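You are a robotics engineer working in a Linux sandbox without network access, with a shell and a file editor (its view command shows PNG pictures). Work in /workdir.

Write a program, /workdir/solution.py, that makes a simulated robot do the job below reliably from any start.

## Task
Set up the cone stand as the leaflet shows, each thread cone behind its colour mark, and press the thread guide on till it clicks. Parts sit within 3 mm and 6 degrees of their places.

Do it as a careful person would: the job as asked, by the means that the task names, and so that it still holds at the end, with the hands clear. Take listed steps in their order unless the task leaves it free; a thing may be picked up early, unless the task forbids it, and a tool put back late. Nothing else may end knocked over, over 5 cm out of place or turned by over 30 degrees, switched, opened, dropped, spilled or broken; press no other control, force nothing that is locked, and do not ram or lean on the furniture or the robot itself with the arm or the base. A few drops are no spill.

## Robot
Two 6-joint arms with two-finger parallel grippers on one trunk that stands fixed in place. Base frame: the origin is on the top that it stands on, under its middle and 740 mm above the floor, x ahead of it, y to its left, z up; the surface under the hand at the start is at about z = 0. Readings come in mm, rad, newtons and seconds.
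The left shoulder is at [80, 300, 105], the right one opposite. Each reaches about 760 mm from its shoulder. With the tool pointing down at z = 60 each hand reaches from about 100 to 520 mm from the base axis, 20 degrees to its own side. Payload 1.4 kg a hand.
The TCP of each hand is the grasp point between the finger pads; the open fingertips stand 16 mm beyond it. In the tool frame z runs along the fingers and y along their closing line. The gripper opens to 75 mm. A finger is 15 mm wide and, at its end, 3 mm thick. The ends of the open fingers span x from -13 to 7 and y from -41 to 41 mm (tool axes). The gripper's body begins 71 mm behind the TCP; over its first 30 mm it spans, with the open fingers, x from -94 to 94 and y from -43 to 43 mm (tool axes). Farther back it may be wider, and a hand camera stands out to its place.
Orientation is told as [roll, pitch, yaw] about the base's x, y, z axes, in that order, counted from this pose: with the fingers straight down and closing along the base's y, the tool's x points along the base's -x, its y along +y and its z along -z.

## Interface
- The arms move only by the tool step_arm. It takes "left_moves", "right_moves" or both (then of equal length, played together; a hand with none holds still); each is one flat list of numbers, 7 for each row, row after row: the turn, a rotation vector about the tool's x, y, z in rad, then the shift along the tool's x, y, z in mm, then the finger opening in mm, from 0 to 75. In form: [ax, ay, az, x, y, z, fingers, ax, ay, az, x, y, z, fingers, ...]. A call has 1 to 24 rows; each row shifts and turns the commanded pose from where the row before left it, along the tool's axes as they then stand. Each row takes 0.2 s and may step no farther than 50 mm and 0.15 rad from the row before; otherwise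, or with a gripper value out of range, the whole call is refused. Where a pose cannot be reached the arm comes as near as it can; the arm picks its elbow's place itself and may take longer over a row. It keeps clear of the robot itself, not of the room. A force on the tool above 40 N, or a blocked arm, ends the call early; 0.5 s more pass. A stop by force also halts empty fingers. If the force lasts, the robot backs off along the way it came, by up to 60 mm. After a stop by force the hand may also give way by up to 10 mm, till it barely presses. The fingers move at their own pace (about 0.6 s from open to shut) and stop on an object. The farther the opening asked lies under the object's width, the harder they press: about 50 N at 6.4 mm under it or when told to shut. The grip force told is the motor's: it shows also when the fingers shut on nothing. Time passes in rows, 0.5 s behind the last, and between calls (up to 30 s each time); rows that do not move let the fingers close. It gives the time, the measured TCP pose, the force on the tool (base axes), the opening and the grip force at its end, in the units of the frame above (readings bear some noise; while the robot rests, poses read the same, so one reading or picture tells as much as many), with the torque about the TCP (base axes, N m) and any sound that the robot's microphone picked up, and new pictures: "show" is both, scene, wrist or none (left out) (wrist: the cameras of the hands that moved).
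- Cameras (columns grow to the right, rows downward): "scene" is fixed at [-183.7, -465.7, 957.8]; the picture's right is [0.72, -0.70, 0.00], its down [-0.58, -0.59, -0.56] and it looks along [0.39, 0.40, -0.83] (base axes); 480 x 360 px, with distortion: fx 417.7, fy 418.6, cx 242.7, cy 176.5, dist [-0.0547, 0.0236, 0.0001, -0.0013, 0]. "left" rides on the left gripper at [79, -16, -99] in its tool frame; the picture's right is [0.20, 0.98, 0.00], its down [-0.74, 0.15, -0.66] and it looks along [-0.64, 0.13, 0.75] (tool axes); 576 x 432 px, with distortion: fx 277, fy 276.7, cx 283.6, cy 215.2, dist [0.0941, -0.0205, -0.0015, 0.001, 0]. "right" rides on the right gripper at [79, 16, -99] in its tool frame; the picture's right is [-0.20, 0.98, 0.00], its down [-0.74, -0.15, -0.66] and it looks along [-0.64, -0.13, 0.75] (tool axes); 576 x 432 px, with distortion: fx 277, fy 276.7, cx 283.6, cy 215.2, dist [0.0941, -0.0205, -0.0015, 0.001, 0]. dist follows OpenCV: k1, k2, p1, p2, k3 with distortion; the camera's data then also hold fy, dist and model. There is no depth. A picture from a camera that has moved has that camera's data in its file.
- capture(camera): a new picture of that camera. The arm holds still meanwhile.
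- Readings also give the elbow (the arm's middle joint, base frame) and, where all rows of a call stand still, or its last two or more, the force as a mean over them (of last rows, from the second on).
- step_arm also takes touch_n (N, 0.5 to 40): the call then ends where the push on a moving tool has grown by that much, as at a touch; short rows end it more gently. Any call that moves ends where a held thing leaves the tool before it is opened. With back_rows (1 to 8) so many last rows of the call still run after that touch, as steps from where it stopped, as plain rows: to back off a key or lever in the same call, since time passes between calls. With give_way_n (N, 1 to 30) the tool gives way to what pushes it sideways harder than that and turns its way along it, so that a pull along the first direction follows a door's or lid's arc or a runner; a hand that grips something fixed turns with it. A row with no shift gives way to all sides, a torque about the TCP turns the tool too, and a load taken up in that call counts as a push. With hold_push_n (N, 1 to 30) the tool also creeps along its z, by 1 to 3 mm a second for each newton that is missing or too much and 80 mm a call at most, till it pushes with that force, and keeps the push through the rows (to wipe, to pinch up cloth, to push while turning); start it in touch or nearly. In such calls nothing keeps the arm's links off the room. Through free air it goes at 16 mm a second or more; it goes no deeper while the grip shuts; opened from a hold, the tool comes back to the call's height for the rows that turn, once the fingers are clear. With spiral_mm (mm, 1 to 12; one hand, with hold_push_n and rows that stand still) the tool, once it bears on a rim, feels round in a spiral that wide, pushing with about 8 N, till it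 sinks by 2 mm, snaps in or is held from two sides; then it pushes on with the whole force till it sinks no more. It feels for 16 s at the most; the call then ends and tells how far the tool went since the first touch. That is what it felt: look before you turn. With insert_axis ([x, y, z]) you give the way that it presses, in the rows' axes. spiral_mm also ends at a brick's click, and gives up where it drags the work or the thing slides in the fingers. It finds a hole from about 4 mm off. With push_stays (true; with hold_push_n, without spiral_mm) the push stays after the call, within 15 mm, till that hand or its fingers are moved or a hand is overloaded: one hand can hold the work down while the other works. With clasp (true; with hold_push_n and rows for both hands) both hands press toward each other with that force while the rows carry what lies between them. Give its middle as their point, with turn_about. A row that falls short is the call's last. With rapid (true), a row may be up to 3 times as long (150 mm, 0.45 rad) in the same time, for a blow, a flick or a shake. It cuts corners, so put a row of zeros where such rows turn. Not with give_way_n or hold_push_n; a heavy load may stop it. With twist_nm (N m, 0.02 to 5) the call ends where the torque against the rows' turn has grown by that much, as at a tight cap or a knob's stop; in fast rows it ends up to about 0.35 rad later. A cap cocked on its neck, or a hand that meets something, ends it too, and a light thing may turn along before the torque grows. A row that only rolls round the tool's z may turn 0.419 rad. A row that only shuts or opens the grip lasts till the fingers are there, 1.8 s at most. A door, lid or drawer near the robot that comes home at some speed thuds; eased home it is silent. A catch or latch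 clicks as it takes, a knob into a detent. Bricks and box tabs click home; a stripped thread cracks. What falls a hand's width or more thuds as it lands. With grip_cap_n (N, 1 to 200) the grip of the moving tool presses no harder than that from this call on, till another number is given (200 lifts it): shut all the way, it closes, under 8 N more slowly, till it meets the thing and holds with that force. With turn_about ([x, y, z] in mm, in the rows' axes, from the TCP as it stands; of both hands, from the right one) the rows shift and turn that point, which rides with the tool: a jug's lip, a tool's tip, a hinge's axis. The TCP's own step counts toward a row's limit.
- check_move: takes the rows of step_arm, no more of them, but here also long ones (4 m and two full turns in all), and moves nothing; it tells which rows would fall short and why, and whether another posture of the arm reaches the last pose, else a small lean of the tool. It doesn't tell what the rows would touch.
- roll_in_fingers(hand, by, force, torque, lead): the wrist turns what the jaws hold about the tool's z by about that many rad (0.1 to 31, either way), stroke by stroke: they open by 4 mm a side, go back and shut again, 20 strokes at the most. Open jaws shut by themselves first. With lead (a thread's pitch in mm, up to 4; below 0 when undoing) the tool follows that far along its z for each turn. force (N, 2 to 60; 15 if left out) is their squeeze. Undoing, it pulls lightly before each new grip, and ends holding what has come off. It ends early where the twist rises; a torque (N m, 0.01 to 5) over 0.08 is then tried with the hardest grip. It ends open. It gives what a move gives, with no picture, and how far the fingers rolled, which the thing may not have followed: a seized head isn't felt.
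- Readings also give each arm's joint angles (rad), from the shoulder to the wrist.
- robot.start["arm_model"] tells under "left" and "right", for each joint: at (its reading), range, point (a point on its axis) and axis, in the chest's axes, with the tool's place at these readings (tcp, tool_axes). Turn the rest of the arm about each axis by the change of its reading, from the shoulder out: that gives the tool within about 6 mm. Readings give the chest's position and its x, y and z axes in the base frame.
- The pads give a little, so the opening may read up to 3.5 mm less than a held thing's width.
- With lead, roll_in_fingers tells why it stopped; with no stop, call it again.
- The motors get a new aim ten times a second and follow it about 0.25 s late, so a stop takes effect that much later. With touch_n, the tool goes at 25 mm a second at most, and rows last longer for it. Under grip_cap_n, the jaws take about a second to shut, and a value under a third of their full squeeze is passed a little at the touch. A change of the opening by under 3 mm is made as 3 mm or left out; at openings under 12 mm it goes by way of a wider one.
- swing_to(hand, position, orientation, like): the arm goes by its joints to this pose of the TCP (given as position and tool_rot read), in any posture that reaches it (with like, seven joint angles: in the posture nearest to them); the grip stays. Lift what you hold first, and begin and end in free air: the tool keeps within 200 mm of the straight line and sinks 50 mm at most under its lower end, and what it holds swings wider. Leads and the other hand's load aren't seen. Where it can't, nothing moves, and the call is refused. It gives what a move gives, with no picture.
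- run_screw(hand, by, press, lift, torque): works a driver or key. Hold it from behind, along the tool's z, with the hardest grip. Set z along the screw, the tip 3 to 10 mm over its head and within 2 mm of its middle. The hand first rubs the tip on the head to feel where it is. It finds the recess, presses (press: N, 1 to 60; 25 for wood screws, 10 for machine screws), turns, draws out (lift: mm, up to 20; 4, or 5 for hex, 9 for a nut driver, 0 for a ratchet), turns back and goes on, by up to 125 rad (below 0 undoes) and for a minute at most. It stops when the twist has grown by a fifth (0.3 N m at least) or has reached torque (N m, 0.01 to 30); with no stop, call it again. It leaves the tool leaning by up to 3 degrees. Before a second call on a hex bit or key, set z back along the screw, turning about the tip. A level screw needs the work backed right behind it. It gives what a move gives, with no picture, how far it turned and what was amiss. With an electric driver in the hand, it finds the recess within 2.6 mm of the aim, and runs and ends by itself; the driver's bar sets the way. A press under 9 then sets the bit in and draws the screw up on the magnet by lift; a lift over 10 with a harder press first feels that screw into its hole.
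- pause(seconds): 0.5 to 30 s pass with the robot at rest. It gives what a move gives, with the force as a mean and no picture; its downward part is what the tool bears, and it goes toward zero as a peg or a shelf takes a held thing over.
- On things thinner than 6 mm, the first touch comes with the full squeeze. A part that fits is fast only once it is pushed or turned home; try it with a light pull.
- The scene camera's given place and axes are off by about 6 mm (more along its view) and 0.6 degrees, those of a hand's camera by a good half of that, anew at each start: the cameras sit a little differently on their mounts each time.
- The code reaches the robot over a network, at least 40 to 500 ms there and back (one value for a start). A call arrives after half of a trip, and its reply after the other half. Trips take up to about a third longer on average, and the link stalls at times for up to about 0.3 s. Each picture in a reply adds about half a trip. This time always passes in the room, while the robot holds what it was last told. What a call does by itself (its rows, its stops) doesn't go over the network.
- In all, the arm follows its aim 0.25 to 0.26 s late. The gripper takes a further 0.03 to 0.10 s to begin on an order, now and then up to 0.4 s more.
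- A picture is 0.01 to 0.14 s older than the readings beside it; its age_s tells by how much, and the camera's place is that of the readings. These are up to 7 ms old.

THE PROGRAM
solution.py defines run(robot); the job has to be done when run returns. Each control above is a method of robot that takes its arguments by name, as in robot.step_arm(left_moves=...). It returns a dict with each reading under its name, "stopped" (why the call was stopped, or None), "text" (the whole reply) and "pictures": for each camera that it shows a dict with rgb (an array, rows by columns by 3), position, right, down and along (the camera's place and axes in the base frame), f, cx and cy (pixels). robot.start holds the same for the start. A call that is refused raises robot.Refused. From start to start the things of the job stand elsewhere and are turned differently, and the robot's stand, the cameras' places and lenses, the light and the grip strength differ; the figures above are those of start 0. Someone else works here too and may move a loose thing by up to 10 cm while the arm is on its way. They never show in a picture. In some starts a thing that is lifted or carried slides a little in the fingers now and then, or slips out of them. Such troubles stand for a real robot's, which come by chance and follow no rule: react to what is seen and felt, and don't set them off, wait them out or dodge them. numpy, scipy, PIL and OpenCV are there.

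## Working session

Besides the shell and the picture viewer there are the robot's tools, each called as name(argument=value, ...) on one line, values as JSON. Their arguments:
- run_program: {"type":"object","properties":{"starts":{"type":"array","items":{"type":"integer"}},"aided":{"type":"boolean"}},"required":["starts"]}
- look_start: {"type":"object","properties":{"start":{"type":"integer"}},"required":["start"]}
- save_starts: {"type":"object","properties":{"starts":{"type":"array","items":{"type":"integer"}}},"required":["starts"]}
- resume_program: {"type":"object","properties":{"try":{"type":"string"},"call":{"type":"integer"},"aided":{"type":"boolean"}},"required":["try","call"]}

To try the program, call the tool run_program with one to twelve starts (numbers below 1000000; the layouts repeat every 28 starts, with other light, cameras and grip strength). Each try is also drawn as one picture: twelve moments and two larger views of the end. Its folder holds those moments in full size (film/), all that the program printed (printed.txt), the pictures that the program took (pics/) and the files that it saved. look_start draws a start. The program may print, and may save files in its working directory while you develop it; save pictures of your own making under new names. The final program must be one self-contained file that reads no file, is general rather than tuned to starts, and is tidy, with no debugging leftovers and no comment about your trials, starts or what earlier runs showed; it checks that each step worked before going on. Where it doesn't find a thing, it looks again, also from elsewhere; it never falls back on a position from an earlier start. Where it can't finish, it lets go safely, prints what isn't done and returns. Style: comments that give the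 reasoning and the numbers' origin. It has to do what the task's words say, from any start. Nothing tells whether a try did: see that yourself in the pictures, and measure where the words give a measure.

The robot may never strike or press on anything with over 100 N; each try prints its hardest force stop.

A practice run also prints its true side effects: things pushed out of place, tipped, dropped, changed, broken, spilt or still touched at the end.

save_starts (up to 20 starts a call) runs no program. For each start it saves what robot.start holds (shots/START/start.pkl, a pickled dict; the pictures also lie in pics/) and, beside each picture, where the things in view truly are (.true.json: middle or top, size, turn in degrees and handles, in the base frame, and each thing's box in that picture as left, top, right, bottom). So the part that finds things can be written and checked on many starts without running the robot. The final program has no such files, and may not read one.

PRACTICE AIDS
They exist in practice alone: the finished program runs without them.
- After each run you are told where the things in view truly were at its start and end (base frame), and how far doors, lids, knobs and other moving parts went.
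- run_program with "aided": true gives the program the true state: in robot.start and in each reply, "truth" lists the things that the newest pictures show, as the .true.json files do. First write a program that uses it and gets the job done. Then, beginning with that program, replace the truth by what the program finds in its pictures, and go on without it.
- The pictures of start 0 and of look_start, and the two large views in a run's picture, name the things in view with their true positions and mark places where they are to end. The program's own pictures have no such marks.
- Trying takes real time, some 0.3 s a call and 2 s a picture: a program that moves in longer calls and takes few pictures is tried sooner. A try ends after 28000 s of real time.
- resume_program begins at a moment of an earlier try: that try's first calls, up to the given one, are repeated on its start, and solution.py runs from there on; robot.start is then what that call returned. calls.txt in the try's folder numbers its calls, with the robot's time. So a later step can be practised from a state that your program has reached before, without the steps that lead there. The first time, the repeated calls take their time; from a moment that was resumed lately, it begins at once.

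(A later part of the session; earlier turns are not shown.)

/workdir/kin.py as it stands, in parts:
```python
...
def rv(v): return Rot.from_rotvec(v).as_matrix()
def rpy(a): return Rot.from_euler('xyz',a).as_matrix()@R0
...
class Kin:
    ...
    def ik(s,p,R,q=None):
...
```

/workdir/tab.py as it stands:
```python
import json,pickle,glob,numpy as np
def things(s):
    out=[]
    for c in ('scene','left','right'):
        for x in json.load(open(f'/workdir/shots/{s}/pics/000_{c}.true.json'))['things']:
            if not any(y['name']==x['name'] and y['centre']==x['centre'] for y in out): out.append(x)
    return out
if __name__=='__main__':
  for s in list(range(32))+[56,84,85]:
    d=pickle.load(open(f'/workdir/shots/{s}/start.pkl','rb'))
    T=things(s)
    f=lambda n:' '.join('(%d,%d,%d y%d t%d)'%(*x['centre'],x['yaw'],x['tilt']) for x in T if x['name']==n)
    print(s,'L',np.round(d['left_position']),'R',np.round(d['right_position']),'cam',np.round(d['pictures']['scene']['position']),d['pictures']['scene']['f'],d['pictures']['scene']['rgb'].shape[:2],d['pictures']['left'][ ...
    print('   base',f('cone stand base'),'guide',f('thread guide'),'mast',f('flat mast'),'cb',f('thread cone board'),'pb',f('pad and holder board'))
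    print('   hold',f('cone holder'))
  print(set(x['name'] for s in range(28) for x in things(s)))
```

run_program(starts=[0], aided=true)

```text
start 0: the program ran to its end; ended at 25 s after 18 calls; force stops 0; side effects: none; picture: runs/004_start0/film.png
truly, at the start (base frame, mm): cone stand base middle [183.0, -70.0, 42.0], turned -91.0 degrees; flat mast middle [319.0, 193.0, 106.0], turned -91.0 degrees; felt pad middle [168.0, 347.0, 19.0], turned -91.0 degrees; cone holder middle [243.0, 270.0, 29.0], turned -91.0 degrees; yellow thread cone middle [282.0, -340.0, 61.0], turned -70.0 degrees; felt pad middle [167.0, 271.0, 19.0], turned -91.0 degrees; cone holder middle [273.0, 202.0, 29.0], turned -118.0 degrees; green thread cone middle [225.0, -463.0, 61.0], turned -70.0 degrees; felt pad middle [167.0, 195.0, 19.0], turned -91.0 degrees; cone holder middle [369.0, 348.0, 26.0], turned -47.0 degrees; red thread cone middle [315.0, -430.0, 61.0], turned -70.0 degrees; felt pad middle [244.0, 346.0, 19.0], turned -91.0 degrees; cone holder middle [367.0, 283.0, 26.0], turned -97.0 degrees; blue thread cone middle [192.0, -373.0, 61.0], turned -70.0 degrees; thread guide middle [285.0, -15.0, 22.0], turned 83.0 degrees; pad and holder board middle [243.0, 270.0, 17.0], turned -91.0 degrees
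truly, at the end (base frame, mm): cone stand base middle [163.0, -134.0, 42.0], turned -91.0 degrees; flat mast middle [322.0, 184.0, 106.0], turned -92.0 degrees; felt pad middle [176.0, 341.0, 19.0], turned -92.0 degrees; cone holder middle [249.0, 262.0, 29.0], turned -92.0 degrees; yellow thread cone middle [282.0, -340.0, 61.0], turned -70.0 degrees; felt pad middle [173.0, 265.0, 19.0], turned -92.0 degrees; cone holder middle [276.0, 194.0, 29.0], turned -119.0 degrees; green thread cone middle [225.0, -463.0, 61.0], turned -70.0 degrees; felt pad middle [170.0, 189.0, 19.0], turned -92.0 degrees; red thread cone middle [315.0, -430.0, 61.0], turned -70.0 degrees; felt pad middle [252.0, 338.0, 19.0], turned -92.0 degrees; cone holder middle [375.0, 275.0, 26.0], turned -90.0 degrees; blue thread cone middle [192.0, -373.0, 61.0], turned -70.0 degrees; thread guide middle [285.0, -15.0, 22.0], turned 83.0 degrees; thread cone board middle [254.0, -402.0, 12.0], turned -70.0 degrees; guide rest middle [314.0, 4.0, 14.0], turned -109.0 degrees
]]
right n 5 aim [ 330. -200.  220.] err [0.4 1.8 0.4] [0.1 0.3 0.2] F [0.2, -0.7, -0.8] None 2.7 2.42
clock: 2.7
left_position: [398.2, 296.6, 113.4]
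left_tool_rot: [-0.003, 0.018, 0.0]
left_force: [0.8, 0.1, 0.2]
left_ft_torque: [0.01, -0.01, 0.05]
left_opening: 75.2
left_gripper_force: 0.1
left_joint angles: [0.007, 0.449, 0.0, 1.323, 1.388, 1.567, 0.009]
left_elbow: [194.0, 299.0, 342.7]
right_position: [330.4, -198.2, 220.4]
right_tool_rot: [0.005, -0.607, 0.349]
right_force: [0.2, -0.7, -0.8]
right_ft_torque: [0.0, 0.03, -0.01]
right_opening: 75.2
right_gripper_force: 0.1
right_joint angles: [0.36, -0.271, 0.0, 1.747, 1.058, 1.571, 0.007]
right_elbow: [13.0, -318.0, 359.1]
right joints allow a turn about the tool's z of: [2.094, -2.094]
chest position: [-0.1, 0.0, 104.9]
chest axes: [[1.0, 0.0, 0.0], [0.0, 1.0, 0.0], [0.0, 0.0, 1.0]]
right n 3 aim [ 370. -200.  190.] err [0.2 0.9 0.2] [ 0.  -0.4  0.1] F [-0.9, -1.6, 0.4] None 4.0 2.03
right n 4 aim [370. -80. 190.] err [ 1.   0.5 -1.5] [ 0.2 -0.3  0.3] F [-1.6, -2.2, -2.0] None 5.3 2.27
right n 3 aim [370.   0. 190.] err [ 1.1 -1.1  0.3] [ 0.2 -0.3  0.3] F [-2.0, -3.9, -3.1] None 6.5 2.3
right n 3 aim [400. -60. 260.] err [-0.1  2.1 -1. ] [0.2 0.4 0.2] F [1.1, 1.2, -0.1] None 7.7 1.96
right n 4 aim [ 400. -180.  260.] err [ 0.4 -0.6 -0.5] [ 0.1  0.3 -0.1] F [0.2, 0.1, -0.5] None 9.1 2.1
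right n 10 aim [ 300. -130.  150.] err [ 1.7 -0.7  0. ] [ 0.2 -0.2 -0.3] F [-1.0, -0.5, -0.4] None 11.7 3.07
right n 3 aim [ 230. -110.  130.] err [ 2.4  1.5 -0.7] [-0.   0.3  0.1] F [1.8, 1.4, 0.9] None 12.9 2.65
right n 1 aim [ 230. -110.  130.] err [ 2.2  1.  -0.5] [-0.1  0.  -0.1] F [-0.5, -0.4, 0.7] None 14.1 2.3
right n 1 aim [ 230. -110.  130.] err [ 2.2  0.8 -0.8] [-0.2  0.1 -0.2] F [-0.3, -0.7, 0.1] None 15.1 1.72
right n 7 aim [ 220. -300.  150.] err [ 2.5 -0.5 -1.8] [-0.1 -0.6 -0.2] F [1.4, 0.1, 0.4] None 17.1 2.68
right n 5 aim [ 230. -380.  160.] err [-0.8  0.  -0.8] [-0.2 -0.1  0.3] F [1.0, 0.8, 0.2] None 18.7 2.55
left n 3 aim [330. 290. 130.] err [ 0.2  1.1 -1. ] [0.  0.3 0. ] F [2.5, -0.4, -1.0] None 19.9 2.05
left n 3 aim [240. 290.  90.] err [ 0.6 -0.1 -1.7] [0. 0. 0.] F [0.9, 0.0, 0.9] None 21.1 1.86
left n 3 aim [200. 290.  70.] err [0.3 0.2 0.6] [-0.1  0.3  0.3] F [0.4, 1.0, 1.2] None 22.3 1.79
left n 5 aim [220. 130. 130.] err [-1.6  1.5 -1.5] [-0.2  0.   0.4] F [-2.1, 3.4, -2.4] None 23.9 3.47
left n 3 aim [190.  50. 120.] err [-0.4  2.2  0. ] [-0.  -0.2  0. ] F [-0.8, 2.3, -1.0] None 25.1 2.4
```

```bash
cd /workdir; ls runs/004_start0 runs/004_start0/pics runs/004_start0/film | tr '\n' ' '; head -5 runs/004_start0/printed.txt; cut -c1-150 runs/004_start0/calls.txt | head -5
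cat > mont.py <<'E'
import sys
from PIL import Image, ImageDraw
def mont(files,out,cols=3,scale=1.0,rot=True,crop=None):
    ims=[]
    for f in files:
        im=Image.open(f).convert('RGB')
        if crop: im=im.crop(crop)
        if rot and ('left' in f or 'right' in f): im=im.rotate(180)
        if scale!=1: im=im.resize((int(im.width*scale),int(im.height*scale)),Image.LANCZOS)
        ImageDraw.Draw(im).text((3,3),f.split('/')[-1],fill=(255,255,0)); ims.append(im)
    w=max(i.width for i in ims);h=max(i.height for i in ims)
    W=Image.new('RGB',(w*min(cols,len(ims)),h*((len(ims)+cols-1)//cols)))
    for j,im in enumerate(ims): W.paste(im,((j%cols)*w,(j//cols)*h))
    W.save(out)
if __name__=='__main__':
    mont(sys.argv[4:],sys.argv[1],int(sys.argv[2]),float(sys.argv[3]))
E
python3 mont.py v/a.png 3 1 $(ls runs/004_start0/pics/*right.png | tail -11 | head -9);  python3 mont.py v/b.png 3 1 $(ls runs/004_start0/pics/*right.png | tail -1) $(ls runs/004_start0/pics/*left.png | tail -5)
```

```text
runs/004_start0: calls.txt film film.png log.pkl pics printed.txt solution.py  runs/004_start0/film: 00_0s.png 01_5s.png 02_5s.png 03_12s.png 04_12s.png 05_17s.png 06_17s.png 07_22s.png 08_22s.png 09_25s.png 10_25s.png 11_25s.png  runs/004_start0/pics: 000_left.json 000_left.png 000_right.json 000_right.png 000_scene.json 000_scene.png 002_right.json 002_right.png 003_right.json 003_right.png 004_right.json 004_right.png 006_right.json 006_right.png 007_right.json 007_right.png 008_right.json 008_right.png 009_right.json 009_right.png 011_right.json 011_right.png 012_right.json 012_right.png 013_right.json 013_right.png 014_right.json 014_right.png 016_right.json 016_right.png 017_left.json 017_left.png 018_left.json 018_left.png 019_left.json 019_left.png 021_left.json 021_left.png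 022_left.json 022_left.png 022_scene.json 022_scene.png /workdir/runs/004_start0 True
right n 3 aim [ 398. -297.  170.] err [ 0.2  0.7 -0.8] [-0.1  0.2  0.1] F [-2.4, -0.9, -1.9] None 1.2 1.14
clock: 1.2
left_position: [398.2, 296.5, 113.4]
left_tool_rot: [-0.003, 0.018, 0.0]
1 1.2 s step_arm
2 2.7 s step_arm
3 4.0 s step_arm
4 5.3 s step_arm
5 6.5 s step_arm
```

View /workdir/v/a.png

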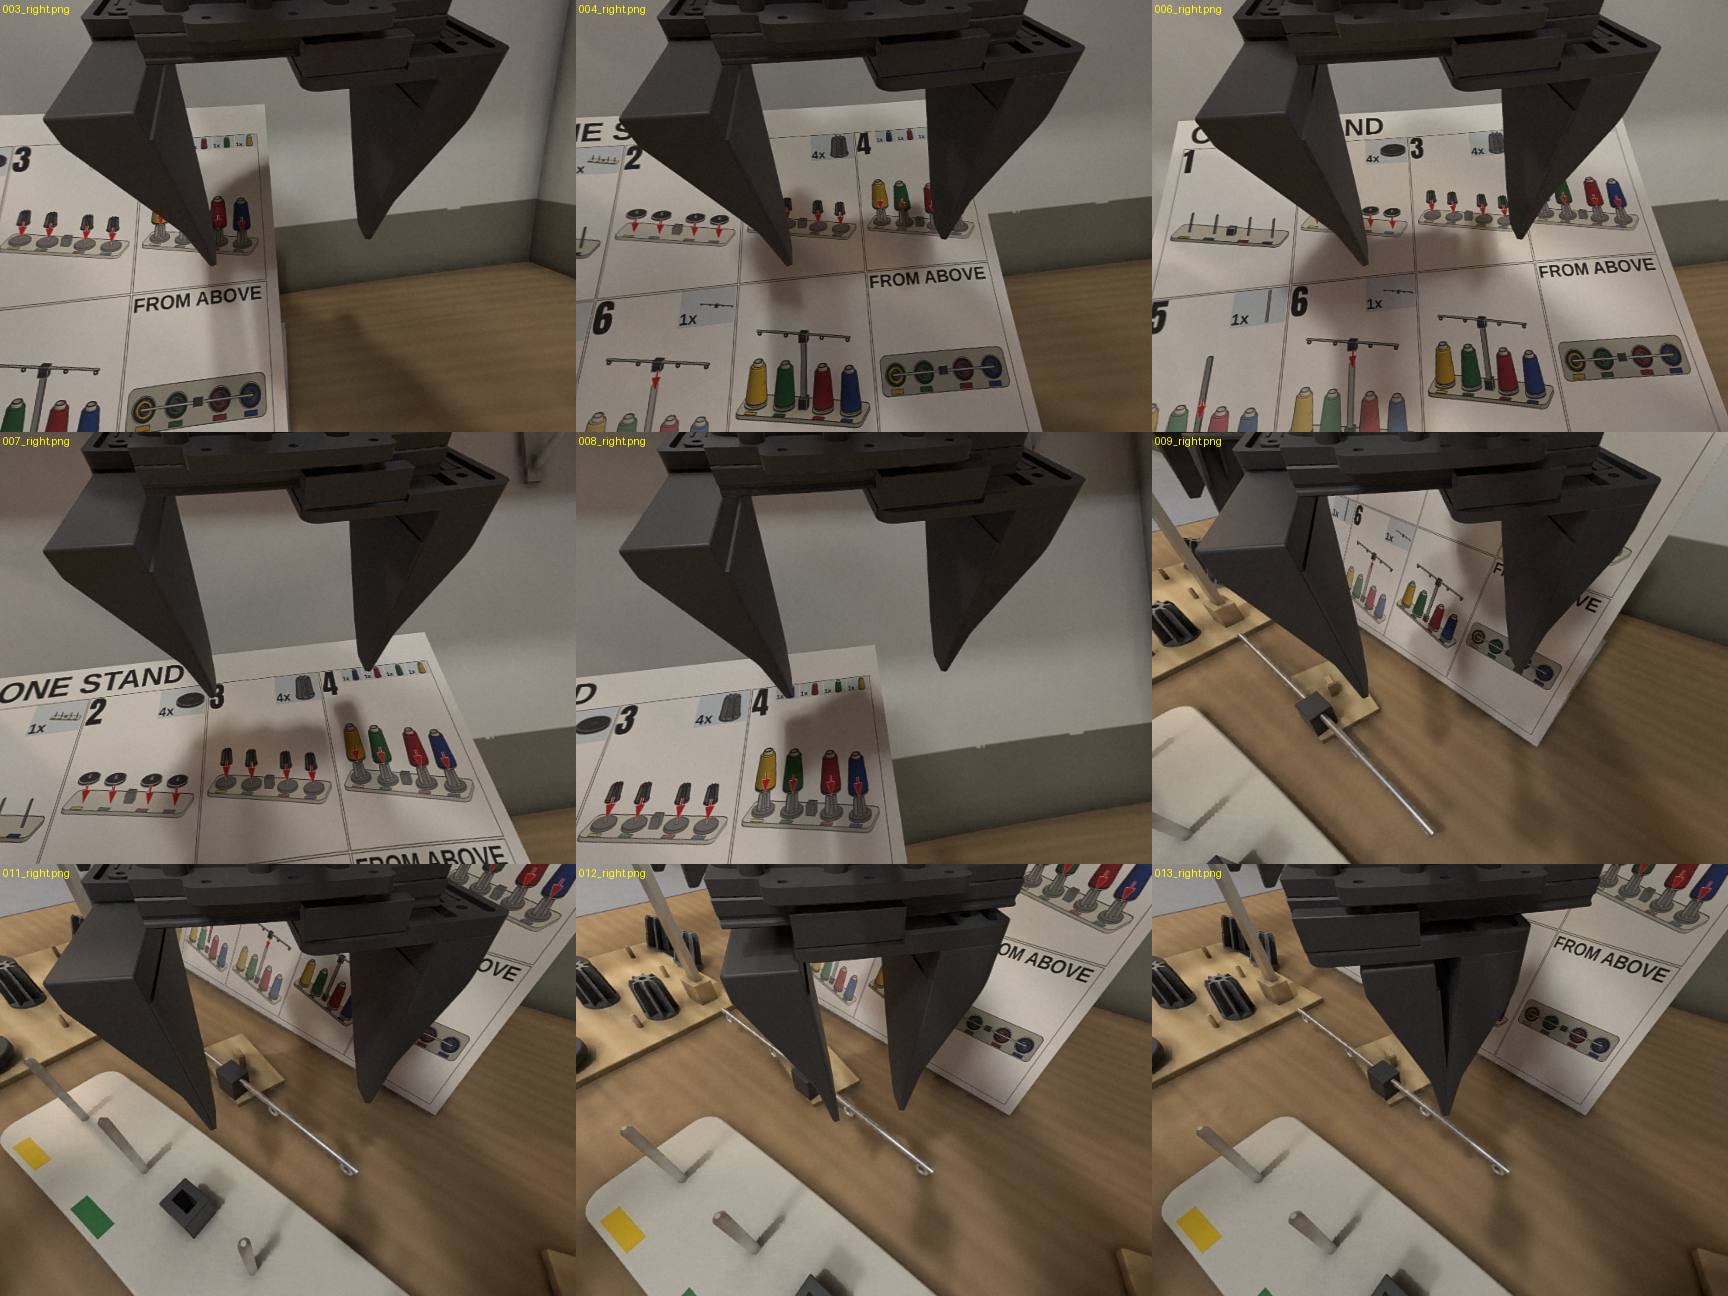

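View /workdir/v/b.png

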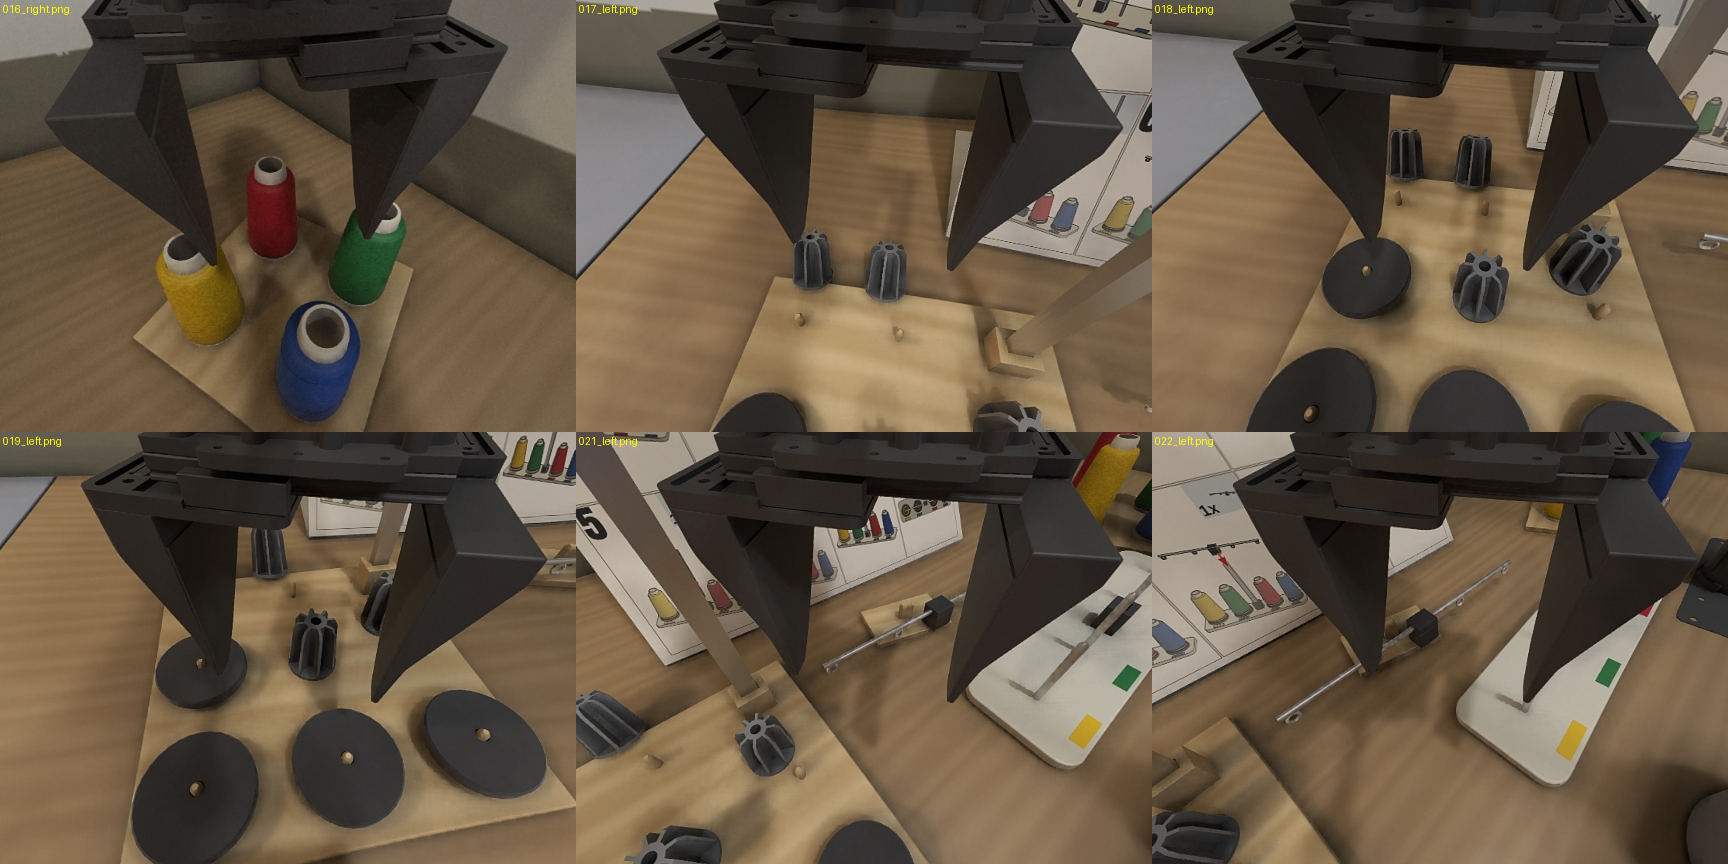

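View /workdir/runs/004_start0/film.png

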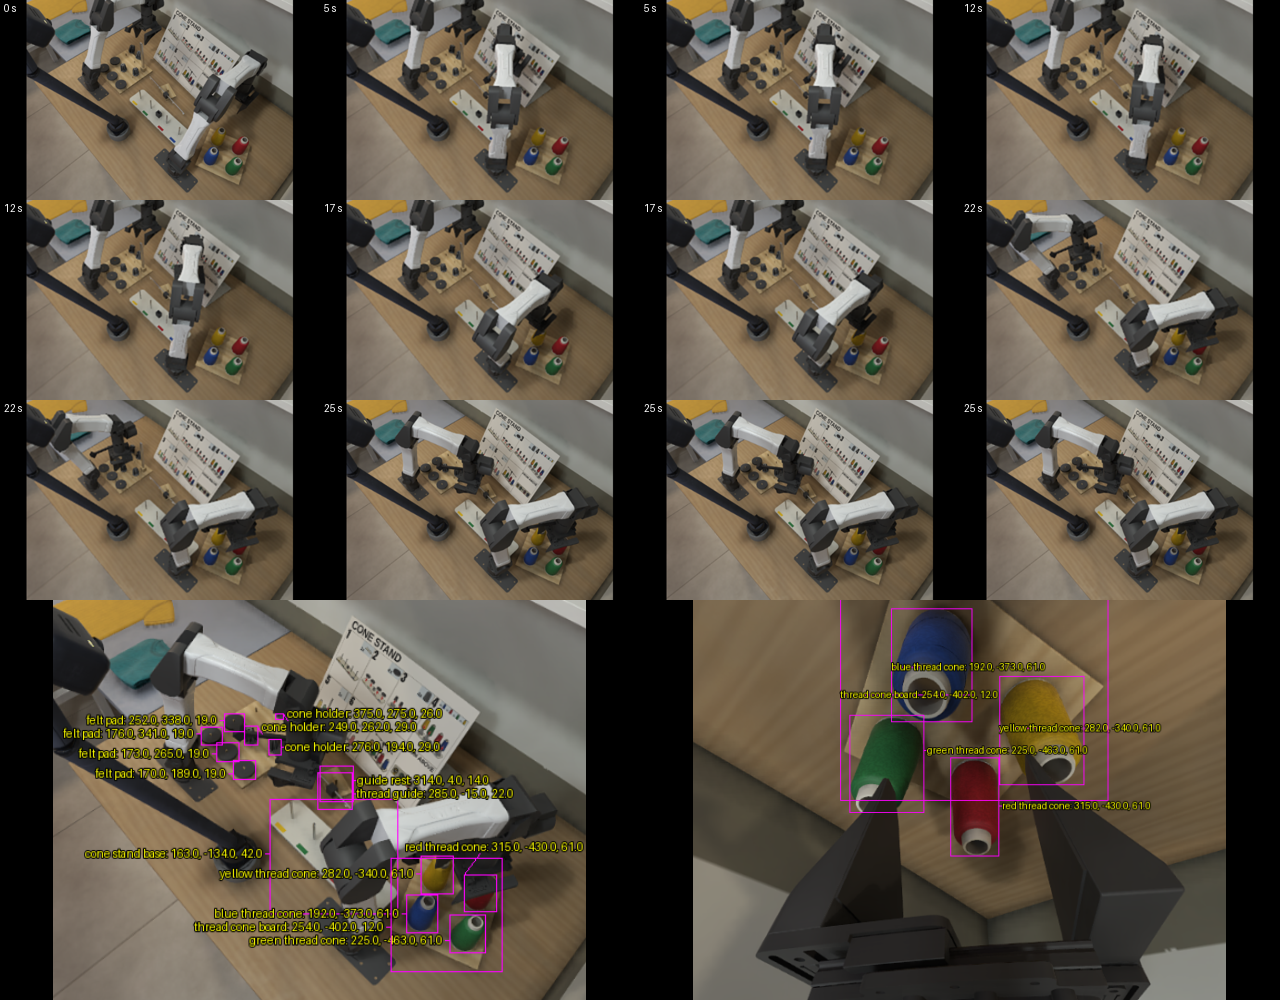

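```bash
cd /workdir; python3 - <<'E'
from PIL import Image
P='runs/004_start0/pics/'
def c(f,box,s):
    im=Image.open(P+f).rotate(180).crop(box); return im.resize((im.width*s,im.height*s),Image.BICUBIC)
W=Image.new('RGB',(1600,1200))
W.paste(c('011_right.png',(60,240,280,420),4),(0,0))
W.paste(c('018_left.png',(280,210,460,330),4),(880,0))
W.paste(c('022_left.png',(120,120,360,300),3),(880,480))
W.paste(c('004_right.png',(150,320,370,430),4),(0,740))
W.save('v/a.png')
E
```

```text
(no output)
```

View /workdir/v/a.png

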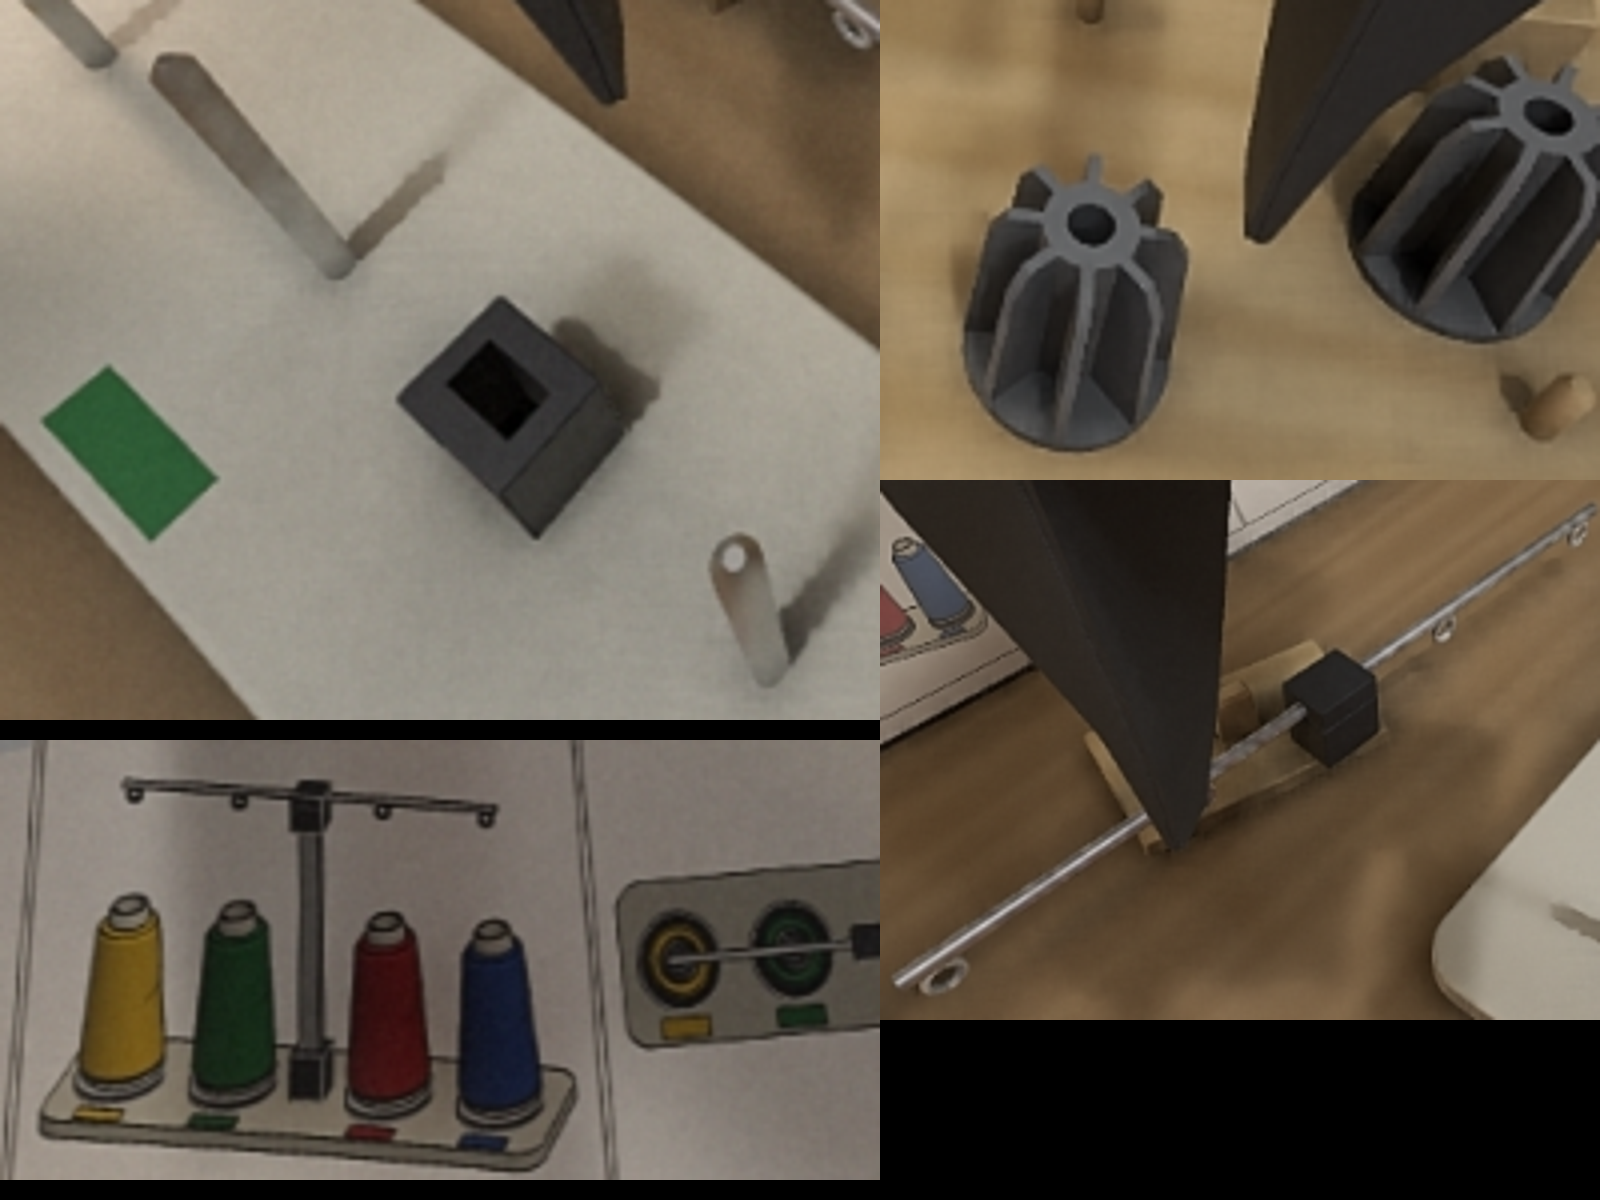

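```bash
cd /workdir; df -h . | tail -1; python3 - <<'E'
from tab import *
for s in range(28):
    T=things(s)
    print(s,[(x['name'][:7],x['centre'],x['yaw'])+((x['size'],x['tilt']) if s<4 else ()) for x in T if x['name'] in('cone stand leaflet','guide rest')], [(int(x['centre'][0]),int(x['centre'][1])) for x in T if x['name'].endswith('thread cone')])
E
cat > dev.py <<'E'
import numpy as np, time, pickle, sys
sys.path.insert(0,'/workdir')
from kin import *
def pose(yaw,tilt,roll=0): return rpy([np.radians(roll),-np.radians(tilt),np.radians(yaw)])
class Dev:
    def __init__(s,robot):
        s.r=robot; st=robot.start; s.last=st
        s.cmd={h:(np.array(st[h+'_position'],float),rpy(st[h+'_tool_rot'])) for h in('left','right')}
        s.log=[st]; s.op={'left':75,'right':75}
        s.K={h:Kin(st['arm_model'][h],np.array(st['chest position'])) for h in s.cmd} if 'arm_model' in st else None
    def go(s,h,p,R,op=None,show=None,step=35,quiet=False,still=0,**kw):
        p=np.array(p,float); op=s.op[h] if op is None else op; s.op[h]=op
        p0,Ra=s.cmd[h]
        w=Rot.from_matrix(Ra.T@R).as_rotvec()
        n=max(1,int(np.ceil(max(np.linalg.norm(p-p0)/step,np.linalg.norm(w)/0.12))))
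        rows=[];Rc=Ra
        for i in range(n):
            rows.append(list(w/n)+list(Rc.T@(p-p0)/n)+[op])
            Rc=Rc@rv(w/n)
        rows+=[[0]*6+[op]]*still
        while rows:
            a={h+'_moves':[float(x) for r in rows[:24] for x in r]}; rows=rows[24:]
            if show and not rows:a['show']=show
            r=s.r.step_arm(**a,**kw)
            if r['stopped']: break
        s.cmd[h]=(p,R); s.last=r
        if not quiet: print(h,'n',n,'aim',p.round(1),'err',(np.array(r[h+'_position'])-p).round(1),np.degrees(Rot.from_matrix(rpy(r[h+'_tool_rot'])@R.T).as_rotvec()).round(1),'F',r[h+'_force'],'op',r[h+'_opening'],r['stopped'],r['clock'])
        r['hand']=h; s.log.append(r)
        return r
    def save(s): pickle.dump(s.log,open('log.pkl','wb'))
    def truth(s,name):
        return [t for r in s.log[::-1] for t in r.get('truth',[]) if t['name']==name]
E
cat > solution.py <<'E'
import sys; sys.path.insert(0,'/workdir')
from dev import *
def run(robot):
    D=Dev(robot); rng=np.random.default_rng(1)
    print(str(robot.start['truth'])[:300])
    B=np.array(D.truth('cone stand base')[0]['centre']); M=np.array(D.truth('flat mast')[0]['centre'])
    def good(h,p,R):
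        q,e,m=D.K[h].ik(p,R)
        if e>0.5 or m.min()<0.06: return False
        for l in ([0,0,16],[79,0,-99],[0,0,-85],[-40,0,-85],[0,0,-180]):
            x=p+R@l
            if x[2]<110 or (np.linalg.norm(x[:2]-M[:2])<110 and x[2]<280) or x[0]>400 or (x[1]<-310 and x[2]<160): return False
            if np.linalg.norm(x[:2]-[-20,0])<170 or np.linalg.norm(x[:2]-[60,300*(1 if h=='left' else -1)])<130: return False
        return True
    for h,N in (('right',26),('left',16)):
        sg=1 if h=='left' else -1
        p0=D.cmd[h][0]
        D.go(h,p0+[0,0,45],pose(0,15),op=0)
        D.go(h,[330,sg*300,240],pose(0,35))
        if h=='left': D.go(h,[250,120,250],pose(-40,35))
        n=0
        for it in range(20000):
            p=np.array([rng.uniform(180,400),B[1]+rng.uniform(-200,250),rng.uniform(125,260)]); R=pose(rng.uniform(-100,100),rng.uniform(0,45),rng.uniform(-8,8))
            c=p+R@[79,0,-99]; d=R.T@([B[0],B[1],10]-c); d/=np.linalg.norm(d)
            if d@[-0.45,0,0.89]<np.cos(np.radians(22)): continue
            if not good(h,p,R): continue
            pa,Ra=D.cmd[h]; w=Rot.from_matrix(Ra.T@R).as_rotvec()
            if not all(good(h,pa+(p-pa)*t,Ra@rv(w*t)) for t in np.linspace(0.15,0.9,6)): continue
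            D.go(h,p,R,show='wrist',still=1,quiet=True); n+=1
            if n==N: break
        print(h,n)
        if h=='right':
            D.go(h,[300,-250,240],pose(0,35));D.go(h,[250,-520,240],pose(-40,35))
    D.save()
E
```

```text
/dev/vda        252G  1.5G   80G   2% /
0 [] [(282, -340), (225, -463), (315, -430), (192, -373)]
1 [] [(402, -430), (299, -518), (395, -525), (313, -422)]
2 [] [(392, -438), (284, -520), (379, -533), (297, -425)]
3 [] [(431, -419), (316, -492), (410, -512), (337, -398)]
4 [] [(372, -419), (316, -543), (406, -509), (282, -446)]
5 [] [(409, -386), (283, -435), (370, -474), (321, -347)]
6 [('guide r', [388.0, -191.0, 14.0], -97.0)] [(371, -481), (236, -528), (330, -545), (253, -433)]
7 [('guide r', [420.0, -250.0, 14.0], -99.0)] [(391, -518), (277, -591), (370, -612), (298, -497)]
8 [] [(378, -356), (301, -468), (395, -450), (283, -373)]
9 [] [(413, -418), (291, -476), (381, -508), (323, -386)]
10 [] [(403, -455), (323, -565), (418, -550), (308, -470)]
11 [('guide r', [379.0, -165.0, 14.0], -91.0)] [(359, -440), (253, -525), (349, -535), (264, -429)]
12 [('guide r', [413.0, -207.0, 14.0], -91.0)] [(401, -464), (416, -559), (306, -479)]
13 [('cone st', [552.0, -217.0, 133.0], -88.0)] [(327, -473), (217, -552), (311, -568), (233, -457)]
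14 [('guide r', [430.0, -102.0, 14.0], -90.0)] [(383, -474), (265, -541), (358, -567), (291, -449)]
15 [('guide r', [423.0, -205.0, 14.0], -94.0)] [(391, -447), (280, -525), (375, -541), (297, -430)]
16 [('guide r', [378.0, -201.0, 14.0], -105.0), ('cone st', [552.0, -212.0, 133.0], -88.0)] [(332, -457), (247, -562), (237, -467)]
17 [] [(372, -452), (257, -525), (351, -546), (278, -431)]
18 [] [(375, -400), (287, -504), (383, -495), (278, -410)]
19 [] [(376, -443), (261, -515), (355, -537), (283, -422)]
20 [] [(382, -365), (304, -477), (399, -460), (287, -382)]
21 [('guide r', [423.0, -116.0, 14.0], -88.0)] [(386, -422), (282, -510), (378, -518), (290, -414)]
22 [('guide r', [436.0, -197.0, 14.0], -92.0), ('cone st', [609.0, -256.0, 133.0], -95.0)] [(380, -510), (275, -597), (371, -606), (284, -502)]
23 [('guide r', [380.0, -228.0, 14.0], -93.0), ('cone st', [538.0, -260.0, 133.0], -90.0)] [(318, -473), (274, -601), (360, -559), (232, -515)]
24 [] [(414, -383), (302, -459), (396, -477), (320, -365)]
25 [] [(376, -348), (306, -463), (399, -441), (284, -370)]
26 [] [(436, -470), (337, -563), (433, -566), (340, -467)]
27 [] [(431, -435), (334, -529), (430, -531), (335, -433)]
```

run_program(starts=[3,14,25], aided=true)

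```text
start 3: the program ran to its end; ended at 120 s after 50 calls; force stops 0; side effects: none; picture: runs/005_start3/film.png
truly, at the start (base frame, mm): cone stand base middle [285.0, -120.0, 42.0], turned -85.0 degrees; flat mast middle [412.0, 147.0, 106.0], turned -90.0 degrees; felt pad middle [261.0, 300.0, 19.0], turned -90.0 degrees; cone holder middle [334.0, 201.0, 29.0], turned 92.0 degrees; yellow thread cone middle [431.0, -419.0, 61.0], turned -102.0 degrees; felt pad middle [261.0, 224.0, 19.0], turned -90.0 degrees; cone holder middle [336.0, 148.0, 29.0], turned -90.0 degrees; green thread cone middle [316.0, -492.0, 61.0], turned -102.0 degrees; felt pad middle [260.0, 148.0, 19.0], turned -90.0 degrees; cone holder middle [441.0, 328.0, 29.0], turned 139.0 degrees; red thread cone middle [410.0, -512.0, 61.0], turned -102.0 degrees; felt pad middle [337.0, 300.0, 19.0], turned -90.0 degrees; cone holder middle [436.0, 187.0, 29.0], turned 169.0 degrees; blue thread cone middle [337.0, -398.0, 61.0], turned -102.0 degrees; thread guide middle [410.0, -69.0, 22.0], turned -88.0 degrees; thread cone board middle [373.0, -455.0, 12.0], turned -102.0 degrees
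truly, at the end (base frame, mm): cone stand base middle [285.0, -120.0, 42.0], turned -85.0 degrees; flat mast middle [412.0, 147.0, 106.0], turned -90.0 degrees; felt pad middle [261.0, 300.0, 19.0], turned -90.0 degrees; cone holder middle [334.0, 201.0, 29.0], turned 92.0 degrees; yellow thread cone middle [431.0, -419.0, 61.0], turned -102.0 degrees; felt pad middle [261.0, 224.0, 19.0], turned -90.0 degrees; cone holder middle [336.0, 148.0, 29.0], turned -90.0 degrees; green thread cone middle [316.0, -492.0, 61.0], turned -102.0 degrees; felt pad middle [260.0, 148.0, 19.0], turned -90.0 degrees; cone holder middle [441.0, 328.0, 29.0], turned 139.0 degrees; red thread cone middle [410.0, -512.0, 61.0], turned -102.0 degrees; cone holder middle [436.0, 187.0, 29.0], turned 169.0 degrees; blue thread cone middle [337.0, -398.0, 61.0], turned -102.0 degrees; thread guide middle [410.0, -69.0, 22.0], turned -88.0 degrees; pad and holder board middle [337.0, 224.0, 17.0], turned -90.0 degrees; thread cone board middle [373.0, -455.0, 12.0], turned -102.0 degrees
[{'name': 'cone stand base', 'centre': [285.0, -120.0, 42.0], 'size': [344.0, 96.0, 84.0], 'yaw': -85.0, 'tilt': 0, 'foot_top_z': [0.0, 84.0]}, {'name': 'flat mast', 'centre': [412.0, 147.0, 106.0], 'size': [14.0, 8.0, 196.0], 'yaw': -90.0, 'tilt': 0, 'foot_top_z': [8.0, 204.0]}, {'name': 'felt pad'
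right n 3 aim [ 386.4 -455.2  165.4] err [ 0.5  0.2 -0.8] [0.3 0.3 0.1] F [3.4, -1.5, 3.2] op 0.0 None 1.3
right n 6 aim [ 330. -300.  240.] err [-0.1  1.2 -1.2] [0.2 0.1 0.4] F [-1.3, -0.3, -0.7] op 0.0 None 3.4
right 26
right n 6 aim [ 300. -250.  240.] err [-0.8 -1.2  0.7] [ 0.3 -0.4  0.1] F [-0.3, 0.3, -1.4] op 0.0 None 78.5
right n 8 aim [ 250. -520.  240.] err [-0.7 -0.6 -0.7] [ 0.3 -0.1  0.1] F [0.6, -1.7, 3.1] op 0.0 None 81.0
left n 3 aim [398.4 296.9 158.5] err [-0.7 -0.5 -0.3] [0.1 0.3 0. ] F [-0.2, 0.4, -0.6] op 0.0 None 82.4
left n 4 aim [330. 300. 240.] err [-0.5 -0.3  0. ] [-0.   0.2  0.3] F [0.0, 0.4, 1.9] op 0.0 None 84.0
left n 6 aim [250. 120. 250.] err [ 0.5  0.5 -0.6] [ 0.1 -0.2 -0.1] F [-1.1, 1.3, -2.5] op 0.0 None 86.0
left 16

start 14: the program ran to its end; ended at 105 s after 49 calls; force stops 0; side effects: none; picture: runs/005_start14/film.png
truly, at the start (base frame, mm): cone stand base middle [304.0, -148.0, 42.0], turned -84.0 degrees; flat mast middle [416.0, 111.0, 106.0], turned -85.0 degrees; felt pad middle [252.0, 250.0, 19.0], turned -85.0 degrees; cone holder middle [334.0, 180.0, 29.0], turned -85.0 degrees; yellow thread cone middle [383.0, -474.0, 61.0], turned -106.0 degrees; felt pad middle [259.0, 174.0, 19.0], turned -85.0 degrees; cone holder middle [364.0, 119.0, 29.0], turned -41.0 degrees; green thread cone middle [265.0, -541.0, 61.0], turned -106.0 degrees; cone holder middle [404.0, 263.0, 29.0], turned -85.0 degrees; red thread cone middle [358.0, -567.0, 61.0], turned -106.0 degrees; felt pad middle [328.0, 256.0, 19.0], turned -85.0 degrees; cone holder middle [456.0, 187.0, 27.0], turned 5.0 degrees; blue thread cone middle [291.0, -449.0, 61.0], turned -106.0 degrees; thread guide middle [430.0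, -102.0, 22.0], turned -90.0 degrees; pad and holder board middle [334.0, 180.0, 17.0], turned -85.0 degrees; guide rest middle [430.0, -102.0, 14.0], turned -90.0 degrees
truly, at the end (base frame, mm): cone stand base middle [304.0, -148.0, 42.0], turned -84.0 degrees; flat mast middle [416.0, 111.0, 106.0], turned -85.0 degrees; felt pad middle [252.0, 250.0, 19.0], turned -85.0 degrees; cone holder middle [334.0, 180.0, 29.0], turned -85.0 degrees; yellow thread cone middle [383.0, -474.0, 61.0], turned -106.0 degrees; felt pad middle [259.0, 174.0, 19.0], turned -85.0 degrees; cone holder middle [364.0, 119.0, 29.0], turned -41.0 degrees; green thread cone middle [265.0, -541.0, 61.0], turned -106.0 degrees; felt pad middle [265.0, 98.0, 19.0], turned -85.0 degrees; cone holder middle [404.0, 263.0, 29.0], turned -85.0 degrees; red thread cone middle [358.0, -567.0, 61.0], turned -106.0 degrees; felt pad middle [328.0, 256.0, 19.0], turned -85.0 degrees; cone holder middle [456.0, 187.0, 27.0], turned 5.0 degrees; blue thread cone middle [291.0, -449.0, 61.0], turned -106.0 degrees; thread guide middle [430.0, -102.0, 22.0], turned -90.0 degrees; guide rest middle [430.0, -102.0, 14.0], turned -90.0 degrees
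[{'name': 'cone stand base', 'centre': [304.0, -148.0, 42.0], 'size': [344.0, 96.0, 84.0], 'yaw': -84.0, 'tilt': 0, 'foot_top_z': [0.0, 84.0]}, {'name': 'flat mast', 'centre': [416.0, 111.0, 106.0], 'size': [14.0, 8.0, 196.0], 'yaw': -85.0, 'tilt': 0, 'foot_top_z': [8.0, 204.0]}, {'name': 'felt pad'
right n 3 aim [ 398.1 -296.8  164.4] err [-0.3 -0.3 -0.7] [-0.   0.3  0.1] F [2.8, 1.1, 0.1] op 0.0 None 1.2
right n 3 aim [ 330. -300.  240.] err [ 1.   0.7 -1.2] [-0.1  0.2 -0.1] F [-0.1, 0.0, 1.5] op 0.0 None 2.4
right 26
right n 8 aim [ 300. -250.  240.] err [ 0.2 -1.  -0.7] [ 0.   0.1 -0.2] F [-0.9, -1.0, -2.6] op 0.0 None 68.2
right n 8 aim [ 250. -520.  240.] err [ 0.8 -0.8 -0.5] [0.1 0.5 0. ] F [0.1, 1.8, -2.6] op 0.0 None 70.4
left n 3 aim [396.8 297.2 157.3] err [-0.6 -0.5 -0.4] [-0.1  0.4  0.1] F [5.4, -0.9, 2.1] op 0.0 None 71.6
left n 4 aim [330. 300. 240.] err [0.3 1.6 0.6] [-0.1 -0.1  0.2] F [0.1, -0.4, -2.6] op 0.0 None 73.0
left n 6 aim [250. 120. 250.] err [-0.4  2.  -0.5] [ 0.1  0.2 -0.1] F [-0.9, -1.8, -0.3] op 0.0 None 74.9
left 16

start 25: the program ran to its end; ended at 106 s after 49 calls; force stops 0; side effects: none; picture: runs/005_start25/film.png
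truly, at the start (base frame, mm): cone stand base middle [292.0, -38.0, 42.0], turned -100.0 degrees; flat mast middle [402.0, 200.0, 106.0], turned -93.0 degrees; felt pad middle [259.0, 360.0, 19.0], turned -93.0 degrees; cone holder middle [331.0, 280.0, 29.0], turned -93.0 degrees; yellow thread cone middle [376.0, -348.0, 61.0], turned -77.0 degrees; felt pad middle [255.0, 284.0, 19.0], turned -93.0 degrees; cone holder middle [362.0, 217.0, 29.0], turned 71.0 degrees; green thread cone middle [306.0, -463.0, 61.0], turned -77.0 degrees; felt pad middle [251.0, 208.0, 19.0], turned -93.0 degrees; cone holder middle [463.0, 348.0, 25.0], turned 53.0 degrees; red thread cone middle [399.0, -441.0, 61.0], turned -77.0 degrees; felt pad middle [335.0, 356.0, 19.0], turned -93.0 degrees; cone holder middle [426.0, 283.0, 29.0], turned 78.0 degrees; blue thread cone middle [284.0, -370.0, 61.0], turned -77.0 degrees; thread guide middle [430.0, -102.0, 22.0], turned -92.0 degrees; pad and holder board middle [331.0, 280.0, 17.0], turned -93.0 degrees
truly, at the end (base frame, mm): cone stand base middle [292.0, -38.0, 42.0], turned -100.0 degrees; flat mast middle [402.0, 200.0, 106.0], turned -93.0 degrees; yellow thread cone middle [376.0, -348.0, 61.0], turned -77.0 degrees; cone holder middle [362.0, 217.0, 29.0], turned 71.0 degrees; green thread cone middle [306.0, -463.0, 61.0], turned -77.0 degrees; felt pad middle [251.0, 208.0, 19.0], turned -93.0 degrees; cone holder middle [463.0, 348.0, 25.0], turned 53.0 degrees; red thread cone middle [399.0, -441.0, 61.0], turned -77.0 degrees; felt pad middle [335.0, 356.0, 19.0], turned -93.0 degrees; cone holder middle [426.0, 283.0, 29.0], turned 78.0 degrees; blue thread cone middle [284.0, -370.0, 61.0], turned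 -77.0 degrees; thread guide middle [430.0, -102.0, 22.0], turned -92.0 degrees; thread cone board middle [342.0, -405.0, 12.0], turned -77.0 degrees; guide rest middle [430.0, -102.0, 14.0], turned -92.0 degrees; pad and holder board middle [331.0, 280.0, 17.0], turned -93.0 degrees; cone stand leaflet middle [576.0, -16.0, 133.0], turned -91.0 degrees
[{'name': 'cone stand base', 'centre': [292.0, -38.0, 42.0], 'size': [344.0, 96.0, 84.0], 'yaw': -100.0, 'tilt': 0, 'foot_top_z': [0.0, 84.0]}, {'name': 'flat mast', 'centre': [402.0, 200.0, 106.0], 'size': [14.0, 8.0, 196.0], 'yaw': -93.0, 'tilt': 0, 'foot_top_z': [8.0, 204.0]}, {'name': 'felt pad'
right n 3 aim [ 399.  -296.9  169.4] err [-0.4  0.4 -0.9] [ 0.   0.1 -0.1] F [2.7, 0.4, 2.0] op 0.0 None 1.3
right n 3 aim [ 330. -300.  240.] err [-1.3  0.4  0.1] [ 0.1  0.1 -0.2] F [0.8, 0.8, 1.9] op 0.0 None 2.6
right 26
right n 8 aim [ 300. -250.  240.] err [0.1 0.  1.2] [ 0.2 -0.  -0.1] F [-0.1, -0.3, 1.2] op 0.0 None 64.1
right n 8 aim [ 250. -520.  240.] err [-0.4 -3.9  0.9] [-0.   0.1 -0.2] F [-0.9, 2.1, -3.0] op 0.0 None 66.4
left n 3 aim [396.8 297.3 162.7] err [ 0.4 -0.5 -0.3] [-0.1  0.2 -0. ] F [-2.3, 0.9, -1.5] op 0.0 None 67.8
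left n 3 aim [330. 300. 240.] err [ 3.   0.  -0.8] [-0.1  0.1 -0.1] F [2.4, -0.5, 3.9] op 0.0 None 69.1
left n 6 aim [250. 120. 250.] err [-1.7  1.4 -2.2] [ 0.1  0.3 -0.2] F [-0.5, 3.1, -2.5] op 0.0 None 71.1
left 16
```

```bash
ls /workdir/runs
```

```text
002_start1
004_start0
005_start14
005_start25
005_start3
```

```bash
cd /workdir; cat > cal0.py <<'E'
import numpy as np, pickle, cv2
from kin import *
def camT(p): 
    T=np.eye(4);R=np.array([p['right'],p['down'],p['along']]).T;U,_,V=np.linalg.svd(R);T[:3,:3]=U@V;T[:3,3]=p['position'];return T
def proj(p,T,X):
    c=(X-T[:3,3])@T[:3,:3]; z=np.maximum(c[...,2],1);x=c[...,0]/z;y=c[...,1]/z;k1,k2,p1,p2,k3=p['dist'];r=np.minimum(x*x+y*y,2.5);g=1+r*(k1+r*(k2+r*k3))
    return np.stack([p['f']*(x*g+2*p1*x*y+p2*(r+2*x*x))+p['cx'],p['fy']*(y*g+p1*(r+2*y*y)+2*p2*x*y)+p['cy']],-1)
def views(run):
    L=pickle.load(open(f'runs/{run}/log.pkl','rb'))
    return L[0],[r for r in L[1:] if r.get('pictures')]
if __name__=='__main__':
    st,V=views('005_start3')
    B=[t for t in st['truth'] if t['name']=='cone stand base'][0]
    Rb=rv([0,0,np.radians(B['yaw'])]);c=np.array([*B['centre'][:2],0])
    u,v=np.meshgrid(np.arange(-220,220,1.),-np.arange(-90,90,1.))
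    X=np.stack([u,v,0*u+10],-1)@Rb.T+c
    out=[]
    for r in V[:9]+V[-9:]:
        p=r['pictures'][r['hand']];q=proj(p,camT(p),X).astype(np.float32)
        im=cv2.remap(p['rgb'],q[...,0],q[...,1],cv2.INTER_LINEAR);cv2.rectangle(im,(48,42),(392,138),(255,0,255),1);out.append(im)
    cv2.imwrite('v/a.png',np.vstack([np.hstack(out[i:i+3]) for i in range(0,18,3)])[...,::-1])
E
python3 cal0.py
```

```text
(no output)
```

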